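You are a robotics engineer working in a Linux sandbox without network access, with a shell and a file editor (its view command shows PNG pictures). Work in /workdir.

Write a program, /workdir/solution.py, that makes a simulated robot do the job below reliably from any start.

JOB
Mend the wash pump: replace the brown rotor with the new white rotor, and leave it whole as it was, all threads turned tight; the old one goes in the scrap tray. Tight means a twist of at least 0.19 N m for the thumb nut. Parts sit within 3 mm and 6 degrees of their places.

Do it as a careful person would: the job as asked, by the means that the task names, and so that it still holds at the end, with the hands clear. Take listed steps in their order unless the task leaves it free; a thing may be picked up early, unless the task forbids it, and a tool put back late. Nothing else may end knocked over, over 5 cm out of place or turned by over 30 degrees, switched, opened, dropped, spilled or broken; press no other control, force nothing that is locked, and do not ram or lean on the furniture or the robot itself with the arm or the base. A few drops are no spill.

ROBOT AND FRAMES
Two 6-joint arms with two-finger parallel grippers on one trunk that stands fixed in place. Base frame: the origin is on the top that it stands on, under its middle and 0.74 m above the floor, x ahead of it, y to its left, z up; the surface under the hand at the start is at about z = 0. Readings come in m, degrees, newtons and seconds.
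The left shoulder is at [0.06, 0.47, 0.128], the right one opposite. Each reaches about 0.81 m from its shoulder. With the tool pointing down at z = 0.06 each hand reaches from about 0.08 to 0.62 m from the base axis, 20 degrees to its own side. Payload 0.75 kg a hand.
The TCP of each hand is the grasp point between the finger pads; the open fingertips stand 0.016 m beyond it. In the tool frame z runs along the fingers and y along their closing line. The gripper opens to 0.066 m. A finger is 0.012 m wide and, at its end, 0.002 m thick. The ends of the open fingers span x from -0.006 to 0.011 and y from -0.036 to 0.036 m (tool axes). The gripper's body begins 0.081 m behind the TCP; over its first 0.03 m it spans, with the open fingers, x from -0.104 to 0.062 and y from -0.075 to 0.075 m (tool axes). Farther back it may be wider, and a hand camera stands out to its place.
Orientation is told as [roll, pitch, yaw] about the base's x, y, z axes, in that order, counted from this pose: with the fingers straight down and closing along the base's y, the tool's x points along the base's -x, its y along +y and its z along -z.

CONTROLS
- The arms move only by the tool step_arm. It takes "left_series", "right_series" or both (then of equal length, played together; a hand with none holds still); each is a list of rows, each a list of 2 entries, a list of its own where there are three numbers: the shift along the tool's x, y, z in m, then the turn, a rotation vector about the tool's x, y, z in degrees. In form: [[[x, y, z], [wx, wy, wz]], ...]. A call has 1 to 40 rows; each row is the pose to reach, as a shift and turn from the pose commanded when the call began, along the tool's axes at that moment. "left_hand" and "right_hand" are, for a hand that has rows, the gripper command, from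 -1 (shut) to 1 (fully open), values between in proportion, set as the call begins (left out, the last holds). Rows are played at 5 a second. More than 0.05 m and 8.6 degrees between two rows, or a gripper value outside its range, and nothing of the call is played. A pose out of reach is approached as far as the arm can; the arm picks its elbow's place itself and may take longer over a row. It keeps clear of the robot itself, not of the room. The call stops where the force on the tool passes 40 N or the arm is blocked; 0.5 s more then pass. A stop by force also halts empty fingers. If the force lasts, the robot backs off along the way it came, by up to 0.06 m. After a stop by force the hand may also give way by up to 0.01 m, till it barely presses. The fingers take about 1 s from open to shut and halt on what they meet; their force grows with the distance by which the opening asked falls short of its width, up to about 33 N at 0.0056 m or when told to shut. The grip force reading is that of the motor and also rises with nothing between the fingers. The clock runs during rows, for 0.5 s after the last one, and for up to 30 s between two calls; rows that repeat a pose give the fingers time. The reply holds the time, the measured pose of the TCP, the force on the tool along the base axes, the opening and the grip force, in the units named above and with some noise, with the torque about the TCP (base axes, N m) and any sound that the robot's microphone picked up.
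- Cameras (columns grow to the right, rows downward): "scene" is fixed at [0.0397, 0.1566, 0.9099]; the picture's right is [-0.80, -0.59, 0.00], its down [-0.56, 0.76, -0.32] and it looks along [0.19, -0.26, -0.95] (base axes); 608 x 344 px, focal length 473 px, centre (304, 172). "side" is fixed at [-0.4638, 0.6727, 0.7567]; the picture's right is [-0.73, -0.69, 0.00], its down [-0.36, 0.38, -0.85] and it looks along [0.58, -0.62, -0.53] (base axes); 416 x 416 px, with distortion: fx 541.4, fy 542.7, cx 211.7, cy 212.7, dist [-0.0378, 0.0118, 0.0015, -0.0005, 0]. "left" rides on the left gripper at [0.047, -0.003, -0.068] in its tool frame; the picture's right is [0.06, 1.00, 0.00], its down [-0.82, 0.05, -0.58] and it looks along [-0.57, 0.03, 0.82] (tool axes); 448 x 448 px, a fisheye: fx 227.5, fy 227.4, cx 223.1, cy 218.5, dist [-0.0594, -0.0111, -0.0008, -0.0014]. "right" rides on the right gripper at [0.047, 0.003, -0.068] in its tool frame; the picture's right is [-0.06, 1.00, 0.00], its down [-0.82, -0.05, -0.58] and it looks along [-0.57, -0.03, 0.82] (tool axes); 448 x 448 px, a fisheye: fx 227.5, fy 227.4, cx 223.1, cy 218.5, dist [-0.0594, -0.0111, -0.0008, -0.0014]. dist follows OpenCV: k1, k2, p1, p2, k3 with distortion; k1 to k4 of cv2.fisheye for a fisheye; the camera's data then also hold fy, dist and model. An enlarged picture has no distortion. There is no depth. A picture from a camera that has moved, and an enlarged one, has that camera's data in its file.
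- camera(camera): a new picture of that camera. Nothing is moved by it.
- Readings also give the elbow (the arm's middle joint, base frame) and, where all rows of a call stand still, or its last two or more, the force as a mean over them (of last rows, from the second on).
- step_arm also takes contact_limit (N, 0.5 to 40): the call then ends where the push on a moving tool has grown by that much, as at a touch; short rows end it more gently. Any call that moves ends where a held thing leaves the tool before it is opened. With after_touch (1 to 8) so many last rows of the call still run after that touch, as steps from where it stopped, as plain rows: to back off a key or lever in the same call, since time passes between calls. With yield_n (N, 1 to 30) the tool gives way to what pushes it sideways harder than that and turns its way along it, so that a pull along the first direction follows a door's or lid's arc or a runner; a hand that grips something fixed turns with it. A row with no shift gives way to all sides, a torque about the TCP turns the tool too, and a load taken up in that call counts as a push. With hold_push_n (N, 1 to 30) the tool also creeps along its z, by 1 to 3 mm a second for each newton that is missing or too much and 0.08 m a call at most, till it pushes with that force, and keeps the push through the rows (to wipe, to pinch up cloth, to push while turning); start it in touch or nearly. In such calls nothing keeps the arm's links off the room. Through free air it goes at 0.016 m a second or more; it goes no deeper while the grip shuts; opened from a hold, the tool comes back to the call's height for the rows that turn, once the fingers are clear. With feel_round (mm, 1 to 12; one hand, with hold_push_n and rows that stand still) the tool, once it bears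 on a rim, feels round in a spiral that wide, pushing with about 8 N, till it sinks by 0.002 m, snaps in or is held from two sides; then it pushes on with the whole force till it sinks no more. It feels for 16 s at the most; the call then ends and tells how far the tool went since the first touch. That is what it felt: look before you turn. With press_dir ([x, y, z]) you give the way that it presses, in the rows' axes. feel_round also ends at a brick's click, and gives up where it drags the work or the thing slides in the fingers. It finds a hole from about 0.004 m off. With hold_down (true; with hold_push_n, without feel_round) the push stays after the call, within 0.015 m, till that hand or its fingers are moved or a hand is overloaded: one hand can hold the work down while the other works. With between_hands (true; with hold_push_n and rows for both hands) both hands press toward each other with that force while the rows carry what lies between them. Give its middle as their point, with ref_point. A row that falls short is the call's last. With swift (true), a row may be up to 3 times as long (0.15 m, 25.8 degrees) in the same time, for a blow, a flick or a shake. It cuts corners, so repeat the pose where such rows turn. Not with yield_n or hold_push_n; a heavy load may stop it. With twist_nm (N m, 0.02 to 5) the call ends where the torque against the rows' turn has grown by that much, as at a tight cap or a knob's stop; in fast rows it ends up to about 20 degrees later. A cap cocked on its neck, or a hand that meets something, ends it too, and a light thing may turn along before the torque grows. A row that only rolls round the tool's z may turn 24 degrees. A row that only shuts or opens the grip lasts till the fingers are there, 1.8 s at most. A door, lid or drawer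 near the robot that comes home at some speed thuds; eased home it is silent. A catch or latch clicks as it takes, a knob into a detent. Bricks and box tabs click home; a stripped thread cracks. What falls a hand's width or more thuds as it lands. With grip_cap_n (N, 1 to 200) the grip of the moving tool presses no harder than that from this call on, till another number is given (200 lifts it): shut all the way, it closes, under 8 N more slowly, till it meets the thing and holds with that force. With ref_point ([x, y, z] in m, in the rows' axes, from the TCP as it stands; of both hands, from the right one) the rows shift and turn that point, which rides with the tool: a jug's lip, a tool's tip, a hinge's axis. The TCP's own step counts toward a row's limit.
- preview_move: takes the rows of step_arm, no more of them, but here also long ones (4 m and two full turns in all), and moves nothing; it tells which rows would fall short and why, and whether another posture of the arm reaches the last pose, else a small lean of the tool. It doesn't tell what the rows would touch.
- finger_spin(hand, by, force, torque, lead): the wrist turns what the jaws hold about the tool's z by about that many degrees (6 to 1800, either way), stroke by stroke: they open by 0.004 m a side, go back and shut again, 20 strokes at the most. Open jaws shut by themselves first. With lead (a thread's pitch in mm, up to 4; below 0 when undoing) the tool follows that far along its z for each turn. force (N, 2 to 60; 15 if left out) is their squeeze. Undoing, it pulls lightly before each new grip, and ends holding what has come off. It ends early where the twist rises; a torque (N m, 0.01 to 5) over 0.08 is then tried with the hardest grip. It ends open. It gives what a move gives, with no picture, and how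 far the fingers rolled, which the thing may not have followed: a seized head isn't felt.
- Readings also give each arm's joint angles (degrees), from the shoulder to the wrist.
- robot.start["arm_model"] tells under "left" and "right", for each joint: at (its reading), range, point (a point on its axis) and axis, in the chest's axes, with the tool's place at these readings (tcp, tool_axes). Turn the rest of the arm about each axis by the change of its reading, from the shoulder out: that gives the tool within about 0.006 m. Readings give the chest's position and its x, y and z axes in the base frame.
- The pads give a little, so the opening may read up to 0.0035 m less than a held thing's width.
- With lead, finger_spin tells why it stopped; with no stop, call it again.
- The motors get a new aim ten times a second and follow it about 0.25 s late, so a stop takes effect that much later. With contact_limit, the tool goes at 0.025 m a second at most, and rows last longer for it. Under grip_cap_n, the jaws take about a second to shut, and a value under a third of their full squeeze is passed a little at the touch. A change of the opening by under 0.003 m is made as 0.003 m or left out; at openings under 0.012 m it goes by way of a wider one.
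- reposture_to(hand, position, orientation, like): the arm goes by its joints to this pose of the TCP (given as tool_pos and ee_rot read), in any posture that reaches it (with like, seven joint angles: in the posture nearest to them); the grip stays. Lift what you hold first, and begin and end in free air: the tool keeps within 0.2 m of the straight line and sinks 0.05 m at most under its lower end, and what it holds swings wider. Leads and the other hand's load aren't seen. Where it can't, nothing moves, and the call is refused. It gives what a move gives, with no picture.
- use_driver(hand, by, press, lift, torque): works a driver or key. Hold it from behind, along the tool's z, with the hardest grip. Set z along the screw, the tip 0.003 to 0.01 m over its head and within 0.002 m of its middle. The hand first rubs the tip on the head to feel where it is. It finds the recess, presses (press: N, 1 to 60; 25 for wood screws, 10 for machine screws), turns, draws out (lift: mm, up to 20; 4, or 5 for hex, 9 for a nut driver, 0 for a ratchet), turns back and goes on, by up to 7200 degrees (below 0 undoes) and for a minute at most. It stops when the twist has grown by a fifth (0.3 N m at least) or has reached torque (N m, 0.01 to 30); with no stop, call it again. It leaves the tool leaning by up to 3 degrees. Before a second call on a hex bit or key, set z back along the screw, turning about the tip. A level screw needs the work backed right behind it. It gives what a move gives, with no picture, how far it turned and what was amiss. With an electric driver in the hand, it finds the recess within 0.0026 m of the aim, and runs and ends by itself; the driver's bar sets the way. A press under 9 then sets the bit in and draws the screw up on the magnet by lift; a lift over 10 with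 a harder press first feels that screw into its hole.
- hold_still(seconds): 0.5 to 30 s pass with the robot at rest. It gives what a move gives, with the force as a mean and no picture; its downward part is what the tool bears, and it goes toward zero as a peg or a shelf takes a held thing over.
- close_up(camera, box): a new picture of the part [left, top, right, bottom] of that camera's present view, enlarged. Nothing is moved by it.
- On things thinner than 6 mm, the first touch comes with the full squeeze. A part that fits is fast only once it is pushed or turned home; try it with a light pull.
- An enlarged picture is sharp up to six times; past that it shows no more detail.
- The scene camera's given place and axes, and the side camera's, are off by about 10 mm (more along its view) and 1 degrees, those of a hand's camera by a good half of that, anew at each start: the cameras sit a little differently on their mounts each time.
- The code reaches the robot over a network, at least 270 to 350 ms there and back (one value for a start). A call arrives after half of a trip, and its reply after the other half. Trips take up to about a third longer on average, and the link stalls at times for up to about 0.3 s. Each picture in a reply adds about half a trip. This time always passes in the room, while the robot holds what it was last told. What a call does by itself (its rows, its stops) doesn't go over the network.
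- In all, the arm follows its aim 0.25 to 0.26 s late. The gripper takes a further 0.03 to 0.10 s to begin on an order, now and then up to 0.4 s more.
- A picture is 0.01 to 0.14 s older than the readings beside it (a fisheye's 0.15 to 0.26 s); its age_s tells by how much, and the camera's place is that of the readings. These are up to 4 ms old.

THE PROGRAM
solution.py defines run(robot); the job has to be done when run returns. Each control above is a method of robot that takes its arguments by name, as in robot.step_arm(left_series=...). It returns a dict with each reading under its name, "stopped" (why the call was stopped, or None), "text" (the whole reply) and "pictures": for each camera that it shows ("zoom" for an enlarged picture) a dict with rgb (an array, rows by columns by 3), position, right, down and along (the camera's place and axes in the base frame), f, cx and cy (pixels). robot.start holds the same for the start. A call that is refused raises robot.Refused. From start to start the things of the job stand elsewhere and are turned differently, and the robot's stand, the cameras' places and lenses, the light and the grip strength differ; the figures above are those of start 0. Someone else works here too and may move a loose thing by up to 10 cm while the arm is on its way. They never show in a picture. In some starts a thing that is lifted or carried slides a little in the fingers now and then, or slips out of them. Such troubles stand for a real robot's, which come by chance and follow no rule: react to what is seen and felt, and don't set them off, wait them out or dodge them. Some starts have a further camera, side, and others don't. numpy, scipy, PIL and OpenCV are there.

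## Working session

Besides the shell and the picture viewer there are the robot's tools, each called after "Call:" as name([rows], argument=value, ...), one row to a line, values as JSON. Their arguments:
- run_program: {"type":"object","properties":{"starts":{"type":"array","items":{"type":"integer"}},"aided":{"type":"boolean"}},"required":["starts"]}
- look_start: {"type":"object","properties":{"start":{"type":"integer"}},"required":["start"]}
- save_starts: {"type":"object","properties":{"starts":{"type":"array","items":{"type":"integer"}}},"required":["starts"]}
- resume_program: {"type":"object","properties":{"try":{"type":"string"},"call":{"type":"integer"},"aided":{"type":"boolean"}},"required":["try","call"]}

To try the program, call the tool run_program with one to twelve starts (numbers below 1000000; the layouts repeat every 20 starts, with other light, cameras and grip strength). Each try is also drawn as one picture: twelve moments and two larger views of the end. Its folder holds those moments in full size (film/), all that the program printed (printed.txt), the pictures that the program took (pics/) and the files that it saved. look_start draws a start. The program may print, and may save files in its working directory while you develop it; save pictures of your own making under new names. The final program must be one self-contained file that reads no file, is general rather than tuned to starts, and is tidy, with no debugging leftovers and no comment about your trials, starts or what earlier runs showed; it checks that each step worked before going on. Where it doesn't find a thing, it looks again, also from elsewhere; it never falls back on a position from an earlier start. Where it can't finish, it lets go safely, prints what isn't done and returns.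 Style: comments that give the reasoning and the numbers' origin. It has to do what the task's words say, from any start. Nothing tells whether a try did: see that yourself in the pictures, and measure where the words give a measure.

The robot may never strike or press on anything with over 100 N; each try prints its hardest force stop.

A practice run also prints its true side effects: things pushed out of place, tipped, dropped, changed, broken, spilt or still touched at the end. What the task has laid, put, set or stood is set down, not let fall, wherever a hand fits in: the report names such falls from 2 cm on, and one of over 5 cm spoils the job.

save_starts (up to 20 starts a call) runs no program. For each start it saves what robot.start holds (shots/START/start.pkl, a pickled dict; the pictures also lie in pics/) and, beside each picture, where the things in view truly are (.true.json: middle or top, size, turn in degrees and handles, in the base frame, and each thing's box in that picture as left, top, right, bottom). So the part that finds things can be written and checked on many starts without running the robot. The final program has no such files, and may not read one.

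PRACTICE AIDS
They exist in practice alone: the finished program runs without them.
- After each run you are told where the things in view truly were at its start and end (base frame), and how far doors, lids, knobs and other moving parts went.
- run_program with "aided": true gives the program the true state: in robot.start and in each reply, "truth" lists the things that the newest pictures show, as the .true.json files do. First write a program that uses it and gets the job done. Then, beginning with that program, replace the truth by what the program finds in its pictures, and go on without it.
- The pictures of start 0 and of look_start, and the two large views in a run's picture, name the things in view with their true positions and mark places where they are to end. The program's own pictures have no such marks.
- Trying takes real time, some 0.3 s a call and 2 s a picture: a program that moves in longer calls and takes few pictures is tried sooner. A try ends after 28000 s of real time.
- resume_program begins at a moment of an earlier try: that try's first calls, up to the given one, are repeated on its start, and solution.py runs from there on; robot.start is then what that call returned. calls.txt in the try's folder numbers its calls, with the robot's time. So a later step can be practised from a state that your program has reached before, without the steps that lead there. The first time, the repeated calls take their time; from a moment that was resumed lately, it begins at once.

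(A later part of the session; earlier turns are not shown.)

```bash
cd /workdir && cat src/30_parts.py
```

```text
# ---------------------------------------------------------------------------
# The fingers and the pump's parts, as measured from enlarged pictures.
# ---------------------------------------------------------------------------

PAD_MIDDLE = 3.0   # how far the middle of the pads lies from the wrist's axis, along the tool's x


def finger_outline(width):
    """The end of each finger and the two edges that run back from it, in the tool's frame."""
    rows = []
    for side in (-1, 1):
        y = side * width / 2
        rows += [line((-1, y, TIP), (7.3, y, TIP), (0, -side, 0), spacing=0.6),
                 line((-2.2, y + 0.1 * side, TIP - 1), (-9.7, y + 2.13 * side, TIP - 22), (0, -side, 0), spacing=1),
                 line((8.33, y + 2.38 * side, TIP - 1), (12.55, y + 11.35 * side, TIP - 22), (1, 0, 0), spacing=1)]
    return np.vstack(rows)


def behind_fingers(points, width):
    """Which points, in the tool's frame with the eye's place first, the fingers hide."""
    eye, points = points[0], points[1:]
    covered = np.zeros(len(points), bool)
    for z in np.arange(TIP + 0.5, -45, -2.0):
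        back = TIP - z
        x, y, _ = (eye + (points - eye) * ((z - eye[2]) / np.maximum(points[:, 2:] - eye[2], 1e-3))).T
        covered |= ((points[:, 2] > z) & (x > -3 - 0.36 * back) & (x < 9.3 + 0.2 * back)
                    & (np.abs(y) > width / 2 - 0.8 + 0.1 * back) & (np.abs(y) < width / 2 + 3.2 + 0.45 * back))
    return covered


def lowest_tip(tool, width):
    return carry(tool, hand_points(width)[:18])[:, 2].min()


def hand_points(width):
    """Points all over the fingers, the camera and the gripper's body, in the tool's frame."""
    points = []
    for back in np.arange(0, 96, 6):
        inner, outer = width / 2 + 0.1 * back, min(width / 2 + 2.5 + 0.43 * back, 75)
        points += [(x, side * y, TIP - back) for side in (-1, 1) for y in (inner, (inner + outer) / 2, outer)
                   for x in np.linspace(-2 - 0.36 * back, 8.3 + 0.2 * back, 3)]
    points += [(x, y, z) for x in (32, 47, 64) for y in (-15, 0, 15) for z in (-60, -72)]
    points += [(x, y, -81) for x in np.linspace(-104, 62, 15) for y in np.linspace(-75, 75, 13)]
    points += [(x, y, z) for x in np.linspace(-104, 70, 6) for y in np.linspace(-75, 75, 6) for z in (-111, -150)]
    return np.array(points)


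class Thing:
    """Something with known edges and a known bulk, and the pose at which it was last seen."""

    solids = []
    rough = 0.1      # how far its true edges stray from the outline
    lost_at = None   # while its pose is unknown: where it was last

    def __init__(self, name, pose=None):
        self.name, self.pose = name, pose

    def edges(self, eye):
        raise NotImplementedError

    def unhidden(self, rows, eye, beyond=False):
        """The edges that the thing itself does not hide; with beyond, those that do not have it behind them."""
        cores = [(*spine, radius - 0.8, low + 0.8, high - 0.8) for *spine, radius, low, high in self.solids]
        return rows[~hidden(rows[:, :3], eye, cores, beyond)]

    def outline(self, eye):
        return self.unhidden(self.edges(eye), eye)

    def refined(self, picture, view):
        return view

    @property
    def span(self):
        """How far it reaches from its axis."""
        return max(np.hypot(x, y) + radius for x0, y0, x1, y1, radius, _, _ in self.solids for x, y in ((x0, y0), (x1, y1)))

    def skin(self, margin=0.0):
        """Points round the rims of the solids, 64 for each."""
        round_about = circle((0, 0, 0), 1, 1, count=16)[:, :3]
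        return np.vstack([(x, y, z) + (radius + margin) * round_about for x0, y0, x1, y1, radius, low, high in self.solids
                          for x, y in ((x0, y0), (x1, y1)) for z in (low, high)])


class Mast(Thing):
    """The robot's trunk: a round foot, and a pole that leans back by 17 degrees."""

    solids = ([(0, 0, 0, 0, 50, 0, 60), (0, 0, 0, 0, 38, 60, 100)]
              + [(27 - 0.3 * z, 0, 9 - 0.3 * z, 0, 22, z, z + 60) for z in range(100, 700, 60)])


class Leaflet(Thing):
    """An A3 board that leans back by 27 degrees. The origin is in the middle of its foot, x away from the robot."""

    # Steps that stand 15 mm proud of its face and sides, since only the fixed camera measures it.
    solids = [(x, -205, x, 205, 20, 0, min(2 * x + 10, 280)) for x in range(5, 200, 14)]


class Plate(Thing):
    """The fixed plate with its cradle. The origin is on the bench under the rotor, x toward the outlet."""

    solids = [(-66, y, 66, y, 9, 0, 8) for y in np.linspace(-66, 66, 12)] + [(-28, y, 28, y, 9, 0, 26) for y in (-36, 36)]

    def outline(self, eye):
        """The yellow label, the four screws and the black cradle."""
        rows = [line((-73.2, -50, 8), (-73.2, 50, 8), (1, 0, 0), YELLOW, 0.25),
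                line((-61.1, -50, 8), (-61.1, 50, 8), (-1, 0, 0), YELLOW, 0.25)]
        for side in (-1, 1):
            rows.append(line((-72, 50 * side, 8), (-63, 50 * side, 8), (0, -side, 0), YELLOW, 0.25, spacing=1))
            z = 8 if side * eye[1] > 44.6 else 26   # the foot of a wall that faces the eye, else its top
            rows.append(line((-36, 44.6 * side, z), (36, 44.6 * side, z), (0, side, 0), LIGHT, 0.15))
            for end in (-1, 1):
                rows.append(circle((66 * end, 66 * side, 8.5), 4.05, -1, LIGHT, 0.08, 24))
                z = 8 if end * eye[0] > 36.6 else 26
                rows.append(line((36.6 * end, 32 * side, z), (36.6 * end, 44 * side, z), (end, 0, 0), LIGHT, 0.15, spacing=1))
        return np.vstack(rows)


STUDS = (52.0, -52.0)   # their y on the motor


class Motor(Thing):
    """The motor, which lies loose in the cradle with about 0.6 mm of play. Its frame is like the plate's."""

    solids = ([(0, 0, 0, 0, 31, 44, 58), (0, -52, 0, 52, 10, 52, 58), (0, 0, 0, 0, 18.2, 58, 63),
               (-40, -10, -40, 10, 10.5, 12, 42), (-25, -10, -25, 10, 10.5, 12, 42), (-60, -7, -60, 7, 4, 28, 32)]
              + [(0, y, 0, y, 3, 58, 102) for y in STUDS])

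    def edges(self, eye):
        """The red seal, the sides of the red coil, and the studs."""
        rows = [circle((0, 0, 58), 27.63, 1, RED, 0.1, 70), circle((0, 0, 58), 24.97, -1, RED, 0.1, 70)]
        for y in STUDS:
            side = np.sign(y)
            if side * eye[1] < 17:
                rows.append(line((-46, 20.7 * side, 38.6), (-26, 20.7 * side, 38.6), (0, -side, 0), RED, 0.1, spacing=1))
            rows.append(flanks((0, y, 60), (0, y, 90), 2.85, eye, 0, LIGHT, 0.04))
        return np.vstack(rows)


class Part(Thing):
    """A part that comes off. Its frame has the origin in its foot and z up its axis.

    radius and height are those of the round body that the fingers take, waist is
    where their tips go, seat is the foot's height in the pump, and entry tells how
    far above its seat the part first meets what guides it. tints colour its
    solids in turn. It is sought by the first, which is centred at the height heart.
    """

    rests = (0, 90, 180)   # the tilts at which it can lie on a flat top
    symmetry = 0      # the least spin after which it looks the same; 0 for any
    grip = None       # while it is held: its pose in the tool's frame

    @property
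    def middle(self):
        return carry(self.pose, (0, 0, self.height / 2))

    @property
    def top(self):
        return np.r_[self.middle[:2], carry(self.pose, self.skin())[:, 2].max()]

    @property
    def stands(self):
        return tilt_of(self.pose) < 10

    @property
    def level(self):
        """Its pose without the few degrees of tilt that a fit leaves on a part that stands."""
        return upright(self.middle - self.height / 2 * UP, yaw_of(self.pose)) if self.stands else self.pose

    @property
    def lean(self):
        """While it is held: the angle between its axis and the fingers."""
        return 180 - tilt_of(self.grip)

    def colours(self, picture):
        return np.max([picture.tint(name) for name in self.tints], 0)

    def lose(self):
        self.lost_at, self.pose = self.middle, None

    def hold(self, lean, spin):
        """The tool's pose in the part's frame, leaning about the line along which the fingers close.

        From the side, the tips must pass well beyond the axis, and the pads' middle must lie on it.
        """
        axes = turn([0, 0, spin]) @ turn([0, -lean, 0]) @ FINGERS_DOWN
        sideways = np.sin(np.radians(lean)) ** 2
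        return pose((0, 0, self.waist + 3), axes) @ pose((-PAD_MIDDLE * sideways, 0, 3 + 3 * sideways - TIP))

    def landing(self, slant):
        """Its pose on the bench, over the origin, as upright as a hand that slants by so much can hold it."""
        axes = turn(unit(np.cross(UP, self.grip[2, :3])) * max(0.0, self.lean - slant))
        return pose(np.r_[-axes[:2, 2] * self.height / 2, -(self.skin() @ axes[2]).min()], axes)

    def distinct(self, poses, count):
        """The numbers of the first few poses that differ by more than 20 degrees in a way that shows."""
        axes, kept = [0, 2] if self.symmetry == 360 else [2], []
        for number, candidate in enumerate(poses):
            if len(kept) < count and all(np.abs(candidate - poses[k])[:3, axes].max() > 0.35 for k in kept):
                kept.append(number)
        return kept

    def attitudes(self):
        """Every way it might lie, some 15 degrees apart."""
        spins = range(0, 360, 20) if self.symmetry == 360 else [0]
        return [turn([0, 0, yaw]) @ turn([tilt, 0, 0]) @ turn([0, 0, spin]) for tilt in range(0, 181, 15) for spin in spins
                for yaw in np.linspace(0, 360, max(1, round(24 * np.sin(np.radians(tilt)))), endpoint=False)]


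class Nut(Part):
    tints, heart = ["yellow"], 8
    radius, height, waist, seat, entry = 12.2, 14, 5.5, 96, 6
    solids = [(0, 0, 0, 0, 12.2, 4, 14), (0, 0, 0, 0, 7, 0, 4)]
    rough = 0.35

    def edges(self, eye):
        """The knurl and the boss under it against the background, the bore, and from below the boss's rim."""
        rows = [self.unhidden(np.vstack([drum(12.2, 4.3, 13.7, eye, 1, YELLOW, 0.12), drum(7, 0.2, 4, eye, 1, YELLOW, 0.12)]), eye, True)]
        if abs(eye[2] - 7) > 0.3 * length(eye):
            rows.append(circle((0, 0, 14 * (eye[2] > 0)), 3.2, -1, LIGHT, 0.03, 30))
        if eye[2] < -0.6 * length(eye):
            rows.append(drum(7, 0, 3, eye, 0, LIGHT, 0.03))
        return np.vstack(rows)


class Ring(Part):
    tints, heart = ["blue"], 12.5
    radius, height, waist, seat, entry = 23.0, 25, 14, 58, 20
    solids = [(0, 0, 0, 0, 23, 0, 25)]
    symmetry = 60

    def edges(self, eye):
        rows = [drum(22.95, 0.2, 24.5, eye, 1, BLUE, 0.1)]
        if eye[2] > 25:
            rows.append(circle((0, 0, 25), 8.85, -1, BLUE, 0.1, 50, eye, 100))
        elif eye[2] < 0:
            rows.append(circle((0, 0, 0), 19, -1, LIGHT, 0.05, 80, eye, 100))
        return np.vstack(rows)

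    def refined(self, picture, view):
        """The spin, from the six dark windows in its wall; they are 19 degrees wide."""
        eye = inverse(view)[:3, 3]
        if length(eye[:2]) < 35:
            return view
        angles = np.degrees(np.arctan2(eye[1], eye[0])) + np.arange(-45, 45.1, 0.5)
        wall = np.array([[turn([0, 0, angle]) @ (23, 0, z) for z in (11, 13.5, 16)] for angle in angles])
        shade = picture.sample(picture.mixes, picture.pixels(carry(view, wall)))[..., LIGHT].mean(1)
        rise = np.gradient(cv2.GaussianBlur(shade, (0, 0), 1.5).ravel())
        spins = np.arange(-30, 30, 0.5)
        off = (angles - spins[:, None]) % 60 - 30   # from the nearest window's middle
        votes = (np.exp(-(off - 9.5) ** 2 / 2) - np.exp(-(off + 9.5) ** 2 / 2)) @ rise
        return view @ upright((0, 0, 0), spins[np.argmax(votes)])


class Rotor(Part):
    heart, rests = 38, (0, 75, 180)
    radius, height, waist, seat, entry = 17.0, 46, 37, 32, 31
    solids = [(0, 0, 0, 0, 17, 32, 46), (0, 0, 0, 0, 9.5, 0, 28)]

    def __init__(self, name, *tints):
        super().__init__(name)
        self.tints = tints

    def edges(self, eye):
        """The dark stem, the rims of the impeller, which is open at the side, and its eye."""
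        inner, mix = (1, LIGHT) if "white" in self.tints else (0, YELLOW)
        rows = [drum(9.5, 0.3, 27.5, eye, -1, LIGHT, 0.08)]
        for z, shows in ((45.8, eye[2] > 46), (32.2, eye[2] < 32)):
            rows.append(circle((0, 0, z), 17, inner, mix, 0.04, 64, -eye if shows else eye, 110 if shows else 60))
        if eye[2] > 46:
            rows.append(circle((0, 0, 45.8), 7.4, -1, LIGHT, 0.08, 44, eye, 120))
        return np.vstack(rows)


class Housing(Part):
    tints, heart, rests = ["black"], 20, (0, 90, 120)
    radius, height, waist, seat, entry = 14.6, 56, 41, 58, 44
    solids = [(0, 0, 0, 0, 28.75, 0, 32), (0, 0, 0, 0, 14.9, 32, 56), (0, -52, 0, 52, 2, 0, 30),
              (20, -8.7, 52, -8.7, 9, 8, 25)] + [(0, y, 0, y, 8, 0, 32) for y in STUDS]
    symmetry = 360

    def edges(self, eye):
        rows = np.vstack([drum(28.75, 0, 32, eye, -1, LIGHT, 0.04), drum(14.85, 33, 55.5, eye, -1, LIGHT, 0.04),
                          flanks((30, -8.7, 16.5), (52, -8.7, 16.5), 8.9, eye, -1, LIGHT, 0.04)]
                         + [drum(8, 0, 31.8, eye, -1, LIGHT, 0.04, y) for y in STUDS])
        return self.unhidden(rows, eye, beyond=True)   # black on black shows no edge
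```

```bash
cd /workdir && cat src/40_arm.py
```

```text
# ---------------------------------------------------------------------------
# The arms.
# ---------------------------------------------------------------------------

class Trouble(Exception):
    """A step has not worked."""


class Link:
    """The robot's calls, with the newest readings kept."""

    def __init__(self, robot):
        self.robot, self.readings = robot, robot.start

    def call(self, name, **arguments):
        try:
            reply = getattr(self.robot, name)(**arguments)
        except self.robot.Refused as refusal:
            raise Trouble(f"the robot has refused a call: {refusal}") from None
        if "left_tool_pos" in reply:
            self.readings = reply
        return reply


class Chain:
    """The arm as its motors report it. The third of the seven joints is a dummy."""

    JOINTS = [0, 1, 3, 4, 5, 6]

    def __init__(self, start, side):
        model, chest = start["arm_model"][side], 1000 * np.array(start["chest position"])
        self.at = np.array(model["at"])[self.JOINTS]
        self.range = np.array(model["range"])[self.JOINTS]
        self.points = 1000 * np.array(model["point"])[self.JOINTS] + chest
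        self.axes = unit(np.array(model["axis"])[self.JOINTS])
        self.home = pose(1000 * np.array(model["tcp"]) + chest, turn(turn_vector(np.array(model["tool_axes"]).T)))

    def solve(self, angles):
        """The tool's pose, and its shift and turn per degree of each joint."""
        link, points, axes = np.eye(4), [], []
        for point, axis, angle in zip(self.points, self.axes, angles - self.at):
            points.append(carry(link, point))
            axes.append(link[:3, :3] @ axis)
            spin = turn(axis * angle)
            link = link @ pose(point - spin @ point, spin)
        tool = link @ self.home
        return tool, np.vstack([np.radians(np.cross(axes, tool[:3, 3] - np.array(points))).T, np.array(axes).T])

    def angles_for(self, target, angles, tool_at=None):
        """Joint angles near the given ones that bring the tool to target, and the miss that is left."""
        for _ in range(30):
            tool, slopes = self.solve(angles)
            miss = gap(target, tool_at(angles) if tool_at else tool)
            if length(miss) < 0.003:
                break
            step = np.linalg.solve(slopes.T @ slopes + 0.002 * np.eye(6), slopes.T @ miss)
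            angles = np.clip(angles + step * min(1, 25 / np.abs(step).max()), *self.range.T)
        return angles, length(miss)


# How far each joint's command can change before friction lets it move (degrees).
DEAD_BAND = np.array([0.45, 0.8, -0.85, 0.25, 0.35, 0.4])
# A shake that dies away from twice the dead band leaves each joint in its middle.
WIGGLE = np.linspace(2.0, 0.55, 22) * (-1) ** np.arange(22)

# What is not known of an arm at first, one standard deviation: six joint offsets,
# the sag at shoulder and elbow, where it stands, how its camera sits about the
# fingertips, and a last trim that holds only near the newest picture.
DOUBTS = np.array([2.5, 0.6, 0.6, 3, 2, 2.5, 0.4, 0.3, 25, 25, 1.5,
                   0.3, 0.3, 0.4, 0.4, 0.4, 0.15, 0.5, 0.5, 0.5, 0.12, 0.12, 0.12])
TRIM = slice(17, 23)


class Arm:
    """One arm. Its poses are true ones, in the frame that the pump's plate fixes.

    The motors' readings are off by millimetres and degrees, but smoothly so. A
    Kalman filter learns the errors from each picture of the plate, and between
    pictures the corrected readings are good to a few tenths of a millimetre.
    """

    def __init__(self, link, side):
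        self.link, self.side = link, side
        self.chain = Chain(link.robot.start, side)
        first = link.robot.start["pictures"][side]
        self.grey = bench_grey(first["rgb"])
        self.lens = Picture(first, self.grey)
        self.told_mount = inverse(self.reported()) @ self.lens.told
        self.finger_mount = self.told_mount
        self.errors, self.covariance = np.zeros(len(DOUBTS)), np.diag(DOUBTS ** 2)
        self.aim = self.reported()   # the commanded pose, from which rows are counted
        self.droop = np.zeros(6)     # what to add to the joints' command so that they arrive
        self.drag = []               # the wrist's torque readings after turning freely: its own friction
        self.held = None
        self.learnt = False

    # --- readings ---

    def reading(self, name):
        return self.link.readings[f"{self.side}_{name}"]

    def reported(self):
        axes = Rotation.from_euler("xyz", self.reading("ee_rot"), degrees=True).as_matrix()
        return pose(1000 * np.array(self.reading("tool_pos")), axes @ FINGERS_DOWN)

    def angles(self, reported=None):
        rounded = np.array(self.reading("joint angles"))[Chain.JOINTS]
        return self.chain.angles_for(self.reported() if reported is None else reported, rounded)[0]

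    @property
    def width(self):
        return 1000 * self.reading("width")

    @property
    def tool(self):
        return self.tool_at(self.angles())

    @property
    def shoulder(self):
        return self.chain.points[1] + self.errors[8:11]

    # --- the true arm ---

    def tool_at(self, angles, errors=None):
        errors = self.errors if errors is None else errors
        levers = self.chain.solve(angles)[1][2, 1:3] / 6   # about 1 at the usual reach
        tool = self.chain.solve(angles + errors[:6] + np.r_[0, errors[6:8] * levers, 0, 0, 0])[0]
        return bridged(shifted(tool, errors[8:11]), errors[TRIM])

    def mount(self, errors=None):
        """The camera's pose in the tool's frame."""
        errors = self.errors if errors is None else errors
        return pose((0, 0, TIP)) @ nudge(errors[11:17]) @ pose((0, 0, -TIP)) @ self.finger_mount

    def outward(self, place):
        """The bearing of a place from the shoulder: at that yaw the wrist is in the middle of its range."""
        return np.degrees(np.arctan2(place[1] - self.shoulder[1], place[0] - self.shoulder[0]))

    def wound(self, tool):
        """A tool's yaw, counted so that it never jumps within the wrist's range."""
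        middle = self.outward(tool[:3, 3])
        return (yaw_of(swing(tool[:3, 2], -UP) @ tool[:3, :3]) - middle + 180) % 360 - 180 + middle

    def angles_for(self, target):
        """Joint angles for a true pose."""
        swung = self.outward(target[:3, 3]) - self.outward(self.chain.home[:3, 3])
        seed = self.chain.at.copy()
        seed[0] += swung / self.chain.axes[0, 2]
        seed[5] += (self.wound(target) - yaw_of(self.chain.home) - swung) / np.sign(self.chain.axes[5, 2])
        angles, miss = self.chain.angles_for(target, seed, self.tool_at)
        if miss > 0.1:
            raise Trouble(f"a place is out of the {self.side} arm's reach")
        return angles

    def reaches(self, target):
        """Whether a pose can be taken with elbow and wrist well bent and every joint off its stops.

        By the arm's model the wrist lies 200 behind the TCP and gets 606 from the shoulder at most.
        """
        wrist = length(carry(target, (0, 0, -200)) - self.shoulder)
        if not 220 < wrist < 592 or abs(self.wound(target) - self.outward(target[:3, 3])) > 158:
            return False
        try:
            angles = self.angles_for(target)
        except Trouble:
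            return False
        return angles[4] > 15 and np.abs(angles[:, None] - self.chain.range).min() > 6

    def learn(self, picture, plate, fit):
        """Update the errors from a fit of the plate, whose pose is known."""
        self.errors[TRIM] = 0
        self.covariance[TRIM, :] = self.covariance[:, TRIM] = 0
        self.covariance[TRIM, TRIM] = np.diag(DOUBTS[TRIM] ** 2)

        def miss(errors):
            camera = self.tool_at(picture.angles, errors) @ self.mount(errors)
            return six_of(inverse(fit.view) @ inverse(camera) @ plate.pose)

        noise = 2 * fit.covariance + np.diag([0.05, 0.05, 0.1, 0.03, 0.03, 0.03]) ** 2
        errors = self.errors
        for _ in range(3):
            now = miss(errors)
            slopes = np.stack([(miss(errors + 0.01 * e) - now) / 0.01 for e in np.eye(len(errors))], 1)
            gain = self.covariance @ slopes.T @ np.linalg.inv(slopes @ self.covariance @ slopes.T + noise)
            errors = self.errors - gain @ (now + slopes @ (self.errors - errors))
        self.errors, self.covariance = errors, self.covariance - gain @ slopes @ self.covariance
        self.learnt = True

    # --- the hand's camera ---

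    def picture(self, points=None):
        """The whole fisheye view, or an enlargement that just holds the points."""
        if points is None:
            data = self.link.call("camera", camera=self.side)["pictures"][self.side]
            self.grey = bench_grey(data["rgb"])
        else:
            box = self.box_for(carry(inverse(self.tool @ self.mount()), points))
            data = self.link.call("close_up", camera=self.side, box=box)["pictures"]["zoom"]
        picture = Picture(data, self.grey)
        picture.angles = self.angles(picture.told @ inverse(self.told_mount))
        picture.pose, picture.hand = self.tool_at(picture.angles) @ self.mount(), (self.mount(), self.width)
        return picture

    def box_for(self, points):
        """The fisheye box whose undistorted enlargement spans points in the camera's frame."""
        flat = np.clip(points[:, :2] / np.maximum(points[:, 2:], 1), -1.45, 1.45)
        middle, half = (flat.max(0) + flat.min(0)) / 2, max(np.ptp(flat, axis=0).max() / 2, 0.16)
        wanted = np.clip([middle - half, middle + half], -1.45, 1.45)
        box = self.lens.pixels(np.c_[wanted, [1, 1]])
        for _ in range(15):
            rim = np.stack(np.meshgrid(*np.linspace(*box, 5).T), -1).reshape(-1, 2)
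            rays = self.lens.rays(rim)
            flat = rays[:, :2] / rays[:, 2:]
            spanned = np.array([flat.min(0), flat.max(0)])
            box += 0.5 * self.lens.focal * (np.arctan(wanted) - np.arctan(spanned))
        box[1] = np.maximum(box[1], box[0] + 20)
        return [int(v) for v in np.clip(np.rint(box), 0, self.lens.size).ravel()]

    # --- moves ---

    def send(self, rows, **options):
        """Play rows of shift and turn, 5 a second. Tells why the call was stopped, if it was."""
        series = [[(row[:3] / 1000).tolist(), row[3:].tolist()] for row in rows]
        reply = self.link.call("step_arm", **{f"{self.side}_series": series}, **options)
        self.aim = self.aim @ nudge(rows[-1])
        if reply["stopped"]:
            self.aim = self.reported()
        elif "out of reach" in reply["text"]:   # then the robot's command has stayed behind as well
            self.aim = self.chain.solve(self.angles() + self.droop)[0]
        if self.held:
            self.held.pose = self.tool @ self.held.grip
        return reply["stopped"]

    def play(self, commands, **options):
        stopped = self.send([six_of(inverse(self.aim) @ command) for command in commands], **options)
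        if stopped:
            raise Trouble(f"the {self.side} arm was stopped: {stopped}")
        if self.held and self.width < 2 * self.held.radius - 8:
            raise Trouble(f"the {self.held.name} has slipped out of the fingers")

    def between(self, start, end, share):
        """A pose on the straight way; yaw and lean are blended apart, so that the wrist stays in its range."""
        leans = np.array([turn_vector(swing(-UP, tool[:3, 2])) for tool in (start, end)])
        weights = np.array([1 - share, share])
        level = pointing_down(weights @ [start[:3, 3], end[:3, 3]], weights @ [self.wound(start), self.wound(end)])
        return bridged(level, np.r_[0, 0, 0, weights @ leans])

    def move(self, *targets, speed=130.0, spin=38.0):
        """Go through true poses in straight lines, to within the friction's few millimetres."""
        commands, last = [], self.aim
        for target in targets:
            end = self.chain.solve(self.angles_for(target) + self.droop)[0]
            tenths = [self.between(last, end, share) for share in np.linspace(0, 1, 11)]
            seconds = 10 * max(max(length(step[:3]) / speed, length(step[3:]) / spin) for step in map(gap, tenths[1:], tenths))
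            count = int(5 * seconds) + 1
            commands += [self.between(last, end, share) for share in np.arange(1, count + 1) / count] + [end]
            last = end
        for first in range(0, len(commands), 20):   # 20 rows turn by less than half a turn
            self.play(commands[first:first + 20])
        if length(gap(last, self.reported())[:3]) > 40:
            raise Trouble(f"the {self.side} arm has not got where it was sent")

    def shake_to(self, target, strength=1.0):
        """Go to a near pose with a dying shake, which undoes the joints' friction."""
        angles = self.angles_for(target)
        start = self.chain.angles_for(self.aim, self.angles())[0]
        end = angles + self.droop
        shares = np.minimum(1, np.arange(1, len(WIGGLE) + 2) / 8)
        commands = [self.chain.solve(start + share * (end - start) + strength * shake * DEAD_BAND)[0]
                    for share, shake in zip(shares, np.r_[WIGGLE, 0])]
        self.play(commands)
        return angles - self.angles()

    def glide(self, target, speed=20.0):
        """A short straight move with the friction made up for: good to about a millimetre sideways."""
        angles = self.angles_for(target)
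        start, end = self.chain.angles_for(self.aim, self.angles())[0], angles + self.droop
        way = length(self.chain.solve(end)[0][:3, 3] - self.aim[:3, 3])
        count = int(np.clip(2 * np.ceil(2.5 * way / speed), 4, 38))
        lead = 0.45 * np.abs(DEAD_BAND) * np.clip((end - start) / 0.15, -1, 1)
        path = [start + (end - start) * (k + 1) / count + lead + 0.7 * (-1) ** k * DEAD_BAND for k in range(count)]
        self.play([self.chain.solve(joints)[0] for joints in path + [end]])

    def settle(self, target, within=0.8, height=2.0, point=(0, 0, TIP), tries=7):
        """Bring a point of the tool to its place in free air; tells the sideways miss."""
        if length(gap(target, self.tool)) > 15:
            self.move(target)
        for attempt in range(tries):
            self.droop += (0.7 if attempt == 0 else 0.45) * self.shake_to(target)
            miss = carry(target, point) - carry(self.tool, point)
            if length(miss[:2]) < within * (1 + 0.1 * attempt) and abs(miss[2]) < height * (1 + 0.1 * attempt):
                break
        return length(miss[:2])

    def jaws(self, width):
        """The argument that sets the opening; 0 shuts the fingers on what they meet, with about 33 N."""
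        return {f"{self.side}_hand": float(np.clip(width / 33 - 1, -1, 1))}

    def fingers(self, width):
        if width == 0 or abs(width - self.width) > 3:
            self.send(np.zeros((6, 6)), **self.jaws(width))

    def roll(self, by, pace, width=None, rise=0.0, **options):
        """Turn the wrist alone, counterclockwise from above, by pace degrees a row; first set the fingers if asked."""
        shares = np.linspace(0, 1, int(np.ceil(abs(by) / pace)) + 1)[1:]
        if width is not None:
            shares, options = np.r_[np.zeros(4), shares], {**options, **self.jaws(width)}
        return self.send([share * np.array([0, 0, -rise, 0, 0, -by]) for share in shares], **options)
```

```bash
cd /workdir && cat src/50_bench.py src/60_job.py
```

```text
# ---------------------------------------------------------------------------
# What stands where on the bench.
# ---------------------------------------------------------------------------

CELL = 4.0
CORNER = np.array([-200.0, -560.0])
GRID = np.dstack([*np.meshgrid(CORNER[0] + CELL * np.arange(230), CORNER[1] + CELL * np.arange(281), indexing="ij"),
                  np.zeros((230, 281))])


def disc(radius):
    size = int(np.ceil(radius / CELL))
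    return (np.hypot(*np.mgrid[-size:size + 1, -size:size + 1]) <= radius / CELL).astype(np.uint8)


def mean_within(image, radius):
    return cv2.filter2D(image, -1, disc(radius) / np.float32(disc(radius).sum()))


def plan_of(picture, tint, height):
    """Where a colour lies, as a plan of the bench, for things at a height or a plan of heights."""
    values, seen = picture.read(picture.tint(tint), GRID + np.multiply.outer(height, UP))
    return values * seen


def find_pump(picture):
    """The plate's pose from its colours alone: the red coil with the long yellow label beside it."""
    marks = [("yellow", [(-67, y, 8) for y in np.arange(-46, 47, 4.0)], 1),
             ("yellow", [(-67, y, 8) for y in (-66, -60, 60, 66)] + [(-86, y, 0) for y in (-40, -20, 0, 20, 40)], -1),
             ("red", [(x, y, 42) for x in (-48, -42, -36) for y in (-18, -9, 0, 9, 18)], 1),
             ("red", [(x, y, 42) for x in (-58, -42) for y in (-27, 27)] + [(-62, 0, 42)], -1)]
    places = GRID[mean_within(plan_of(picture, "red", 42), 12) > 0.35] * (1, 1, 0)
    tints = {name: picture.tint(name) for name in ("yellow", "red")}
    yaws = np.arange(-180, 180, 3.0)
    if not len(places):
        return None
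    places = places[np.argsort(np.hypot(places[:, 0] - 250, places[:, 1]))[:1500]]
    scores = np.ones((len(yaws), len(places)))
    for row, yaw in zip(scores, yaws):
        for name, points, sign in marks:
            values, seen = picture.read(tints[name], places[:, None] + (np.array(points) + (42, 0, 0)) @ turn([0, 0, yaw]).T)
            row *= (values * seen).mean(1) if sign > 0 else 1 - (values * seen).mean(1)
    if scores.max() < 0.25:
        return None
    first = np.unravel_index(np.argmax(scores), scores.shape)
    turned = (yaws - yaws[first[0]] + 180) % 360 - 180
    good = (scores > 0.85 * scores.max()) & (np.abs(turned)[:, None] < 15) & (np.linalg.norm(places - places[first[1]], axis=1) < 15)
    rows, columns = np.nonzero(good)
    return upright(places[columns].mean(0), yaws[first[0]] + turned[rows].mean()) @ pose((42, 0, 0))


def find_tray(picture):
    """The middle of the tray's floor: the tray is the one large yellow thing, 150 x 110 mm."""
    yellow = cv2.morphologyEx((plan_of(picture, "yellow", 25) > 0.5).astype(np.uint8), cv2.MORPH_CLOSE, disc(10))
    for contour in cv2.findContours(yellow, cv2.RETR_EXTERNAL, cv2.CHAIN_APPROX_SIMPLE)[0]:
        (column, row), sides, _ = cv2.minAreaRect(contour)
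        if np.abs(CELL * (np.sort(sides) + 1) - (110, 150)).max() < 25 and cv2.contourArea(contour) > 0.6 * np.prod(sides):
            return np.r_[CORNER + CELL * np.array([row, column]), 4.0]
    return None


def find_leaflet(picture):
    """The leaflet's pose, from the bright paper along its foot and its sides. It faces the robot."""
    slope = np.array([np.sin(np.radians(27)), 0, np.cos(np.radians(27))])
    rim = np.array([(0, y, 0) for y in np.arange(-200, 201, 20)]
                   + [up * slope + (0, y, 0) for up in np.arange(15, 200, 30) for y in (-210, 210)])
    inward = np.array([slope if point[2] == 0 else (0, -np.sign(point[1]), 0) for point in rim])
    light = np.log(cv2.GaussianBlur(picture.mixes[..., LIGHT], (0, 0), 1.0) + 0.05)
    places = GRID[115:205, 80:222].reshape(-1, 3)
    best, most = None, 0.3
    for yaw in np.arange(-30, 30.1, 1.5):
        (paper, seen), (bench, _) = (picture.read(light, places[:, None] + (rim + step * inward) @ turn([0, 0, yaw]).T)
                                     for step in (6, -6))
        scores = np.where(seen, np.clip((paper - bench) / 0.2, -1, 1), 0).mean(1)
        if scores.max() > most:
            best, most = upright(places[np.argmax(scores)], yaw), scores.max()
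    return best


def spots_like(picture, part, tops):
    """Places where a patch of a part's colour and size lies on the bench or the pump, the likeliest first."""
    heights, radius = tops + part.heart, part.solids[0][4]
    plan = plan_of(picture, part.tints[0], heights)
    inner = mean_within(cv2.morphologyEx(plan, cv2.MORPH_CLOSE, disc(radius / 2)), 0.8 * radius)
    ring = np.rint(circle((0, 0, 0), (part.span + 14) / CELL, 1, count=12)[:, :2]).astype(int)
    ground = np.max([plan_of(picture, "grey", heights), plan_of(picture, "yellow", heights), tops > 0], 0)
    ground = mean_within(ground * (1 - plan), 5)
    scores = cv2.GaussianBlur(inner * np.mean([np.roll(ground, step, (0, 1)) for step in ring], 0) ** 2, (0, 0), 1.0)
    peaks = (scores == cv2.dilate(scores, disc(2 * radius))) & (scores > 0.08) & (inner > 0.2)
    spots = GRID[peaks] + np.outer(heights[peaks], UP)
    far = 0 if part.lost_at is None else np.linalg.norm((spots - part.lost_at)[:, :2], axis=1)
    return spots[np.argsort(-scores[peaks] / (1 + (far / 200) ** 2))]   # what falls bounces 150 mm at times


def likely_poses(picture, part, spot, supports):
    """The few distinct poses whose silhouettes best cover a part's colours in an enlarged picture.

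    The part is tried in every attitude, along the ray to the spot, resting at each height of supports.
    """
    size, reach = picture.size // 4, 14
    colours = np.dstack([cv2.resize(picture.tint(name), size, interpolation=cv2.INTER_AREA) for name in part.tints])
    clear = picture.clear(picture.rays(4 * np.dstack(np.meshgrid(*map(np.arange, size))) + 1.5))
    target = np.pad((2 * colours - 1) * clear[..., None], [(reach, reach)] * 2 + [(0, 0)])
    inks = np.resize(np.eye(len(part.tints)), (len(part.solids), len(part.tints))).tolist()
    skin, eye, camera = part.skin() - part.heart * UP, picture.pose[:3, 3], inverse(picture.pose)
    trials = []
    for axes in part.attitudes():
        for height in supports - (skin @ axes[2]).min():
            trial = camera @ pose(eye + (spot - eye) * (height - eye[2]) / (spot - eye)[2], axes)
            rims, shape = carry(trial, skin).reshape(len(inks), -1, 3), np.zeros_like(colours)
            for k in np.argsort(-np.linalg.norm(rims.mean(1), axis=1)):   # the nearest solid is drawn last
                cv2.fillConvexPoly(shape, cv2.convexHull(np.int32(4 * (picture.pixels(rims[k]) - 1.5))), inks[k], shift=4)
            _, score, _, shift = cv2.minMaxLoc(cv2.matchTemplate(target, shape, cv2.TM_CCORR))
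            trials.append((score, trial, 4.0 * (np.array(shift) - reach)))
    poses = []
    for _, trial, shift in sorted(trials, key=lambda trial: -trial[0]):
        place = length(trial[:3, 3]) * picture.rays(picture.pixels(trial[:3, 3]) + shift)
        poses.append(picture.pose @ pose(place, trial[:3, :3]) @ pose(-part.heart * UP))
    # Silhouettes say little about tilt, so the best of each way to rest on a flat top are always given.
    groups = [poses] + [[guess for guess in poses if abs(tilt_of(guess) - tilt) < 1] for tilt in part.rests]
    return [guesses[k] for guesses in groups for k in part.distinct(guesses, 5)]


class Bench:
    """The things whose shapes are known, and a map of whatever else is in the way."""

    def __init__(self, things):
        self.things = things
        self.bare, self.clutter = np.zeros((2, *GRID.shape[:2]), bool)
        self.heights = np.zeros(GRID.shape[:2])

    def known(self, ignore=()):
        return [thing for thing in self.things if thing.pose is not None and thing not in ignore]

    def hides(self, points, eye, ignore=(), margin=1.0):
        covered = np.zeros(len(points), bool)
        for thing in self.known(ignore):
            local = carry(inverse(thing.pose), np.vstack([eye, points]))
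            solids = [(*spine, radius + margin, low, high) for *spine, radius, low, high in thing.solids]
            covered |= hidden(local[1:], local[0], solids)
        return covered

    def tops(self, ignore):
        """A plan of the heights of the things on which a part could come to lie."""
        tops = np.zeros(GRID.shape[:2], np.float32)
        for thing in self.known(ignore):
            near = np.linalg.norm(GRID - thing.pose[:3, 3] * (1, 1, 0), axis=-1) < thing.span
            for height in range(6, 120, 4):
                inside = distances(carry(inverse(thing.pose), GRID[near] + height * UP), thing.solids) < 0
                tops[near] = np.maximum(tops[near], inside * (height + 2))
        return tops

    def survey(self, picture):
        """Map what a wide picture shows within some 50 degrees of straight down."""
        eye = picture.pose[:3, 3]
        slope = np.abs(cv2.GaussianBlur(picture.mixes[..., LIGHT], (0, 0), 0.8) - cv2.GaussianBlur(picture.mixes[..., LIGHT], (0, 0), 2.5))
        plain, seen = picture.read(picture.tint("grey") * (slope < 0.06), GRID)
        seen &= np.linalg.norm(GRID - eye, axis=-1) < 1.6 * eye[2]
        shown = ~self.hides(GRID[seen], eye, margin=5)
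        self.bare[seen], self.clutter[seen] = shown & (plain[seen] > 0.5), shown & (plain[seen] <= 0.5)
        # The tray and the block, the only other things about, are 30 mm high.
        self.heights = 30.0 * cv2.morphologyEx(self.clutter.astype(np.uint8), cv2.MORPH_OPEN, np.ones((2, 2), np.uint8))

    def room(self, arm, tool, width, ignore=(), load=None):
        """The least gap between a hand, with the points of its load, and everything else."""
        local = hand_points(width)
        points, pads = carry(tool, local), np.where(local[:, 2] < -55, 8.0, 0.0)
        wrist = carry(tool, (0, 0, -170))
        forearm = np.linspace(wrist, np.r_[arm.shoulder[:2], wrist[2]], 40)[:24]
        points, pads = np.vstack([points, forearm]), np.r_[pads, np.full(len(forearm), 55.0)]
        if load is not None:
            points, pads = np.vstack([points, carry(tool, load)]), np.r_[pads, np.zeros(len(load))]
        cells = np.clip(np.rint((points[:, :2] - CORNER) / CELL).astype(int), 0, np.array(GRID.shape[:2]) - 1)
        gaps = points[:, 2] - self.heights[cells[:, 0], cells[:, 1]]
        for thing in self.known(ignore):
            near = np.linalg.norm(points[:, :2] - thing.pose[:2, 3], axis=1) < thing.span + 80
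            if near.any():
                gaps[near] = np.minimum(gaps[near], distances(carry(inverse(thing.pose), points[near]), thing.solids))
        return (gaps - pads).min()

    def free_places(self, part, near):
        """Places of bare bench with room for a part and the fingers, the nearest first."""
        taken = cv2.morphologyEx((~self.bare).astype(np.uint8), cv2.MORPH_OPEN, np.ones((2, 2), np.uint8))
        places = GRID[::4, ::4][CELL * cv2.distanceTransform(1 - taken, cv2.DIST_L2, 3)[::4, ::4] > part.span + 15]
        for thing in self.known([part]):
            places = places[distances(carry(inverse(thing.pose), places + 5 * UP), thing.solids) > part.span + 35]
        return places[np.argsort(np.linalg.norm(places[:, :2] - near[:2], axis=1))]


# ---------------------------------------------------------------------------
# Looking and moving about.
# ---------------------------------------------------------------------------

SPINS = [0] + [sign * spin for spin in range(15, 181, 15) for sign in (1, -1)][:-1]
LEANS = (0, 12, 24, -12, 35, -24)
SLANT = 47   # any farther from upright, and the hand's camera or body meets the bench
ROOM = 4.0   # the gap that is enough for a careful move; a quick one keeps four times that


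def raised(tool, by):
    return shifted(tool, by * UP)


def box_about(place, half):
    return np.asarray(place) + half * np.array([[x, y, 0] for x in (-1, 1) for y in (-1, 1)])


class Crew:
    """Both arms and what they know of the bench. One arm works while the other waits at its side."""

    def __init__(self, robot):
        self.link = Link(robot)
        self.left, self.right = Arm(self.link, "left"), Arm(self.link, "right")
        self.plate, self.motor = Plate("plate"), Motor("motor")
        self.mast, self.leaflet = Mast("mast", np.eye(4)), Leaflet("leaflet")
        self.bench = Bench([self.plate, self.motor, self.mast, self.leaflet])
        self.working = None

    # --- moving ---

    def room(self, arm, tool, width=None, ignore=(), loaded=True):
        if any(thing.pose is None and thing.lost_at is not None for thing in self.bench.things):
            tool = raised(tool, -60)   # a lost part may stand on top of anything
        load = carry(arm.held.grip, arm.held.skin()) if arm.held and loaded else None
        return self.bench.room(arm, tool, width or arm.width, [arm.held, *ignore], load)

    def choose(self, arm, tools, width=None, ignore=(), lift=0.0, enough=ROOM):
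        """The first of some poses that is in reach and has room, also lift higher, or else the roomiest; and its room."""
        best, most = None, -np.inf
        for tool in tools:
            room = np.inf
            for tried in (tool, raised(tool, lift))[:2 if lift else 1]:
                room = min(room, self.room(arm, tried, width, ignore, loaded=False))
                if room <= most + 0.5 or not arm.reaches(tried):
                    break
            else:
                best, most = tool, room
                if room >= enough:
                    break
        return best, most

    def travel(self, arm, target):
        """Go up, across and down, no higher than needed.

        Round the mast the way leads nearer the shoulder, with the wrist unwound.
        """
        def above(tool, height, nearer=None):
            place = np.r_[tool[:2, 3], max(height, tool[2, 3])]
            tool = pose(place, tool[:3, :3] if nearer is None else swing(-UP, tool[:3, 2]) @ pointing_down(place, arm.outward(place))[:3, :3])
            inward = unit((arm.shoulder - place) * (1, 1, 0))
            return next((shifted(tool, step * inward) for step in range(nearer or 0, 300, 20) if arm.reaches(shifted(tool, step * inward))), None)

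        def tightest(start, end):
            way, turned = gap(end, start)[:3], abs(arm.wound(end) - arm.wound(start))
            if length(way[:2]) < 2 and turned < 2 and length(start[:3, 2] - end[:3, 2]) < 0.05:
                return np.inf   # straight up or down, as onto a part
            return min(self.room(arm, arm.between(start, end, share))
                       for share in np.linspace(0, 1, 2 + int(max(length(way) / 12, turned / 8))))

        start, best, most = arm.tool, None, -np.inf
        wanted = min(4 * ROOM, max(ROOM, min(self.room(arm, raised(tool, 60)) for tool in (start, target)) - 2))
        floor = max(start[2, 3], target[2, 3])
        for nearer, height in [(nearer, floor + extra) for nearer in (None, 0, 60, 140) for extra in (0, 25, 50, 80, 120, 170)]:
            out, back = ([tool, above(tool, min(height, 130)), above(tool, height), above(tool, height, nearer)] for tool in (start, target))
            route = [tool for tool in out + back[::-1] if tool is not None]
            room = min(tightest(*leg) for leg in zip(route, route[1:]))
            if room > most + 1:
                best, most = route, room
            if room >= wanted:
                break
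        if most < -ROOM:
            raise Trouble(f"the {arm.side} arm has no clear way")
        corners = [start]
        for tool, after in zip(best[1:], best[2:]):
            if length(gap(tool, corners[-1])) + length(gap(after, tool)) > length(gap(after, corners[-1])) + 1:
                corners.append(tool)
        arm.move(*corners[1:], target)

    def rest_pose(self, arm):
        return pointing_down((arm.shoulder[0] + 240, arm.shoulder[1], 240))

    def use(self, arm):
        if self.working not in (None, arm):
            self.travel(self.working, self.rest_pose(self.working))
        self.working = arm
        if not arm.learnt:
            self.calibrate(arm)
        return arm

    def look_at(self, arm, place, height=150.0, aside=35.0, spin=0):
        """Bring the camera over a place: a little short of it, so that the sides of things show too."""
        def tools(distance):
            for lean in LEANS:
                for offset in SPINS[:13] if lean else SPINS:
                    ahead = turn([0, 0, arm.outward(place) + spin + offset])
                    axes = ahead @ turn([0, -lean, 0]) @ FINGERS_DOWN
                    eye = place + ahead @ turn([0, -lean, 0]) @ (-aside, 0, distance)
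                    yield pose(eye - axes @ arm.mount()[:3, 3], axes)

        for extra in (0, 35, 70, 110):
            tool, room = self.choose(arm, tools(height + extra), enough=4 * ROOM)
            if room >= 0:
                break
        else:
            raise Trouble(f"the {arm.side} hand cannot get over a place to look at it")
        if not arm.held:
            arm.fingers(66)
        self.travel(arm, tool)

    # --- looking ---

    def fit(self, arm, picture, thing, guess, slack, reach=0, depths=(0,)):
        """Fit a thing's outline, less what the fingers and the other things hide of it."""
        def outline(view):
            eye = inverse(view)[:3, 3]
            rows = thing.outline(eye)
            rows = rows[~behind_fingers(carry(arm.mount() @ view, np.vstack([eye, rows[:, :3]])), arm.width)]
            in_room = carry(guess, np.vstack([eye, rows[:, :3]]))
            return rows[~self.bench.hides(in_room[1:], in_room[0], [thing, self.plate], 0.5)]

        fit = best_fit(picture, outline, inverse(picture.pose) @ guess, slack, reach, depths, thing.rough)
        fit.pose = picture.pose @ thing.refined(picture, fit.view)
        return fit

    def sight(self, arm, thing, slack, reach=25, depths=(0,), least=0.5):
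        """Look closely at a thing where it should be, and note where it is. Tells whether it is there."""
        picture = arm.picture(carry(thing.pose, thing.skin(5)))
        fit = self.fit(arm, picture, thing, thing.pose, slack, reach, depths)
        if fit.share < least or fit.count < 15:
            return False
        thing.pose = fit.pose
        return True

    def see_plate(self, arm, guess=None):
        """Correct the arm's idea of its pose by the plate. Tells whether the plate was seen well."""
        guess = self.plate.pose if guess is None else guess
        picture = arm.picture(carry(guess, box_about((0, 0, 8), 78)))
        fit = self.fit(arm, picture, self.plate, guess, [15, 15, 15, 4, 4, 4], 60, (0, -10, 10, -20, 20))
        if fit.share < 0.6 or fit.count < 50:
            return False
        arm.learn(picture, self.plate, fit)
        return True

    def see_pump(self, arm):
        self.see_plate(arm)
        self.sight(arm, self.motor, [0.7, 0.7, 0.1, 0.05, 0.05, 0.8], 0)

    def survey(self, arm):
        picture = arm.picture()
        self.bench.survey(picture)
        return picture

    def scene_picture(self):
        data = self.link.call("camera", camera="scene")["pictures"]["scene"]
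        picture = Picture(data, bench_grey(data["rgb"]))
        if self.leaflet.pose is None:
            self.leaflet.pose = find_leaflet(picture)
        return picture

    def nearer_arm(self, place):
        return min((self.left, self.right), key=lambda arm: length(arm.shoulder - place))

    def overlook(self, arm, place):
        """A wide picture from on high, taken as near a place as the arm gets with ease."""
        away = (place - arm.shoulder) * (1, 1, 0)
        self.look_at(arm, arm.shoulder * (1, 1, 0) + unit(away) * np.clip(length(away), 220, 510), 330, 0)
        return self.survey(arm)

    def wide_pictures(self):
        """Ever more views of the bench: the working hand's, the fixed camera's, then both hands' from on high."""
        if self.working:
            yield self.survey(self.working)
            self.travel(self.working, self.rest_pose(self.working))
        yield self.scene_picture()
        for place in np.array([(250, 200, 0), (250, -200, 0), (280, 20, 0), (80, 230, 0), (80, -230, 0), (350, 400, 0)]):
            arm = self.nearer_arm(place)
            if self.plate.pose is not None:
                self.use(arm)
            elif self.working:
                self.travel(self.working, self.rest_pose(self.working))
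            self.working = arm
            yield self.overlook(arm, place)

    def set_up(self):
        """Move the arms out of the fixed camera's view and find the pump, which fixes the frame."""
        for arm in (self.left, self.right):
            arm.fingers(66)
            arm.move(shifted(self.rest_pose(arm), max(0.0, arm.tool[2, 3] - 240) * UP), self.rest_pose(arm))
        for picture in self.wide_pictures():
            self.plate.pose = self.motor.pose = find_pump(picture)
            if self.plate.pose is not None:
                return
        raise Trouble("the pump is nowhere to be seen")

    def calibrate(self, arm):
        """Find where the camera sits on the hand, then learn the arm's errors from views of the plate."""
        for turned in (0, 60, -60, 120):
            self.travel(arm, self.rest_pose(arm) @ upright((0, 0, 0), turned))
            picture = arm.picture(carry(arm.tool, [(x, y, TIP - 5) for x in (-15, 20) for y in (-50, 50)]))
            fit = best_fit(picture, lambda view: finger_outline(arm.width), inverse(arm.told_mount),
                           [8, 8, 8, 0.5, 0.5, 0.5], 60, (0, -8, 8, -16, 16))
            if fit.share > 0.75:
                arm.finger_mount = inverse(fit.view)
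                break
        else:
            raise Trouble(f"the {arm.side} camera does not show the fingers")
        views = 0
        for height, aside, spin in ((290, 40, 0), (230, 110, 0), (240, 10, 70), (240, 10, -70), (300, 80, 40), (200, 40, 0)):
            if views < 4:
                self.look_at(arm, self.plate.pose[:3, 3], height, aside, spin)
                views += self.see_plate(arm, None if arm.learnt else find_pump(arm.picture()))
                if arm.learnt:
                    self.survey(arm)
        if views < 2:
            raise Trouble(f"the {arm.side} camera does not show the pump's plate")
        self.mast.pose = pose(np.mean([each.errors[8:11] for each in (self.left, self.right) if each.learnt], axis=0))
```

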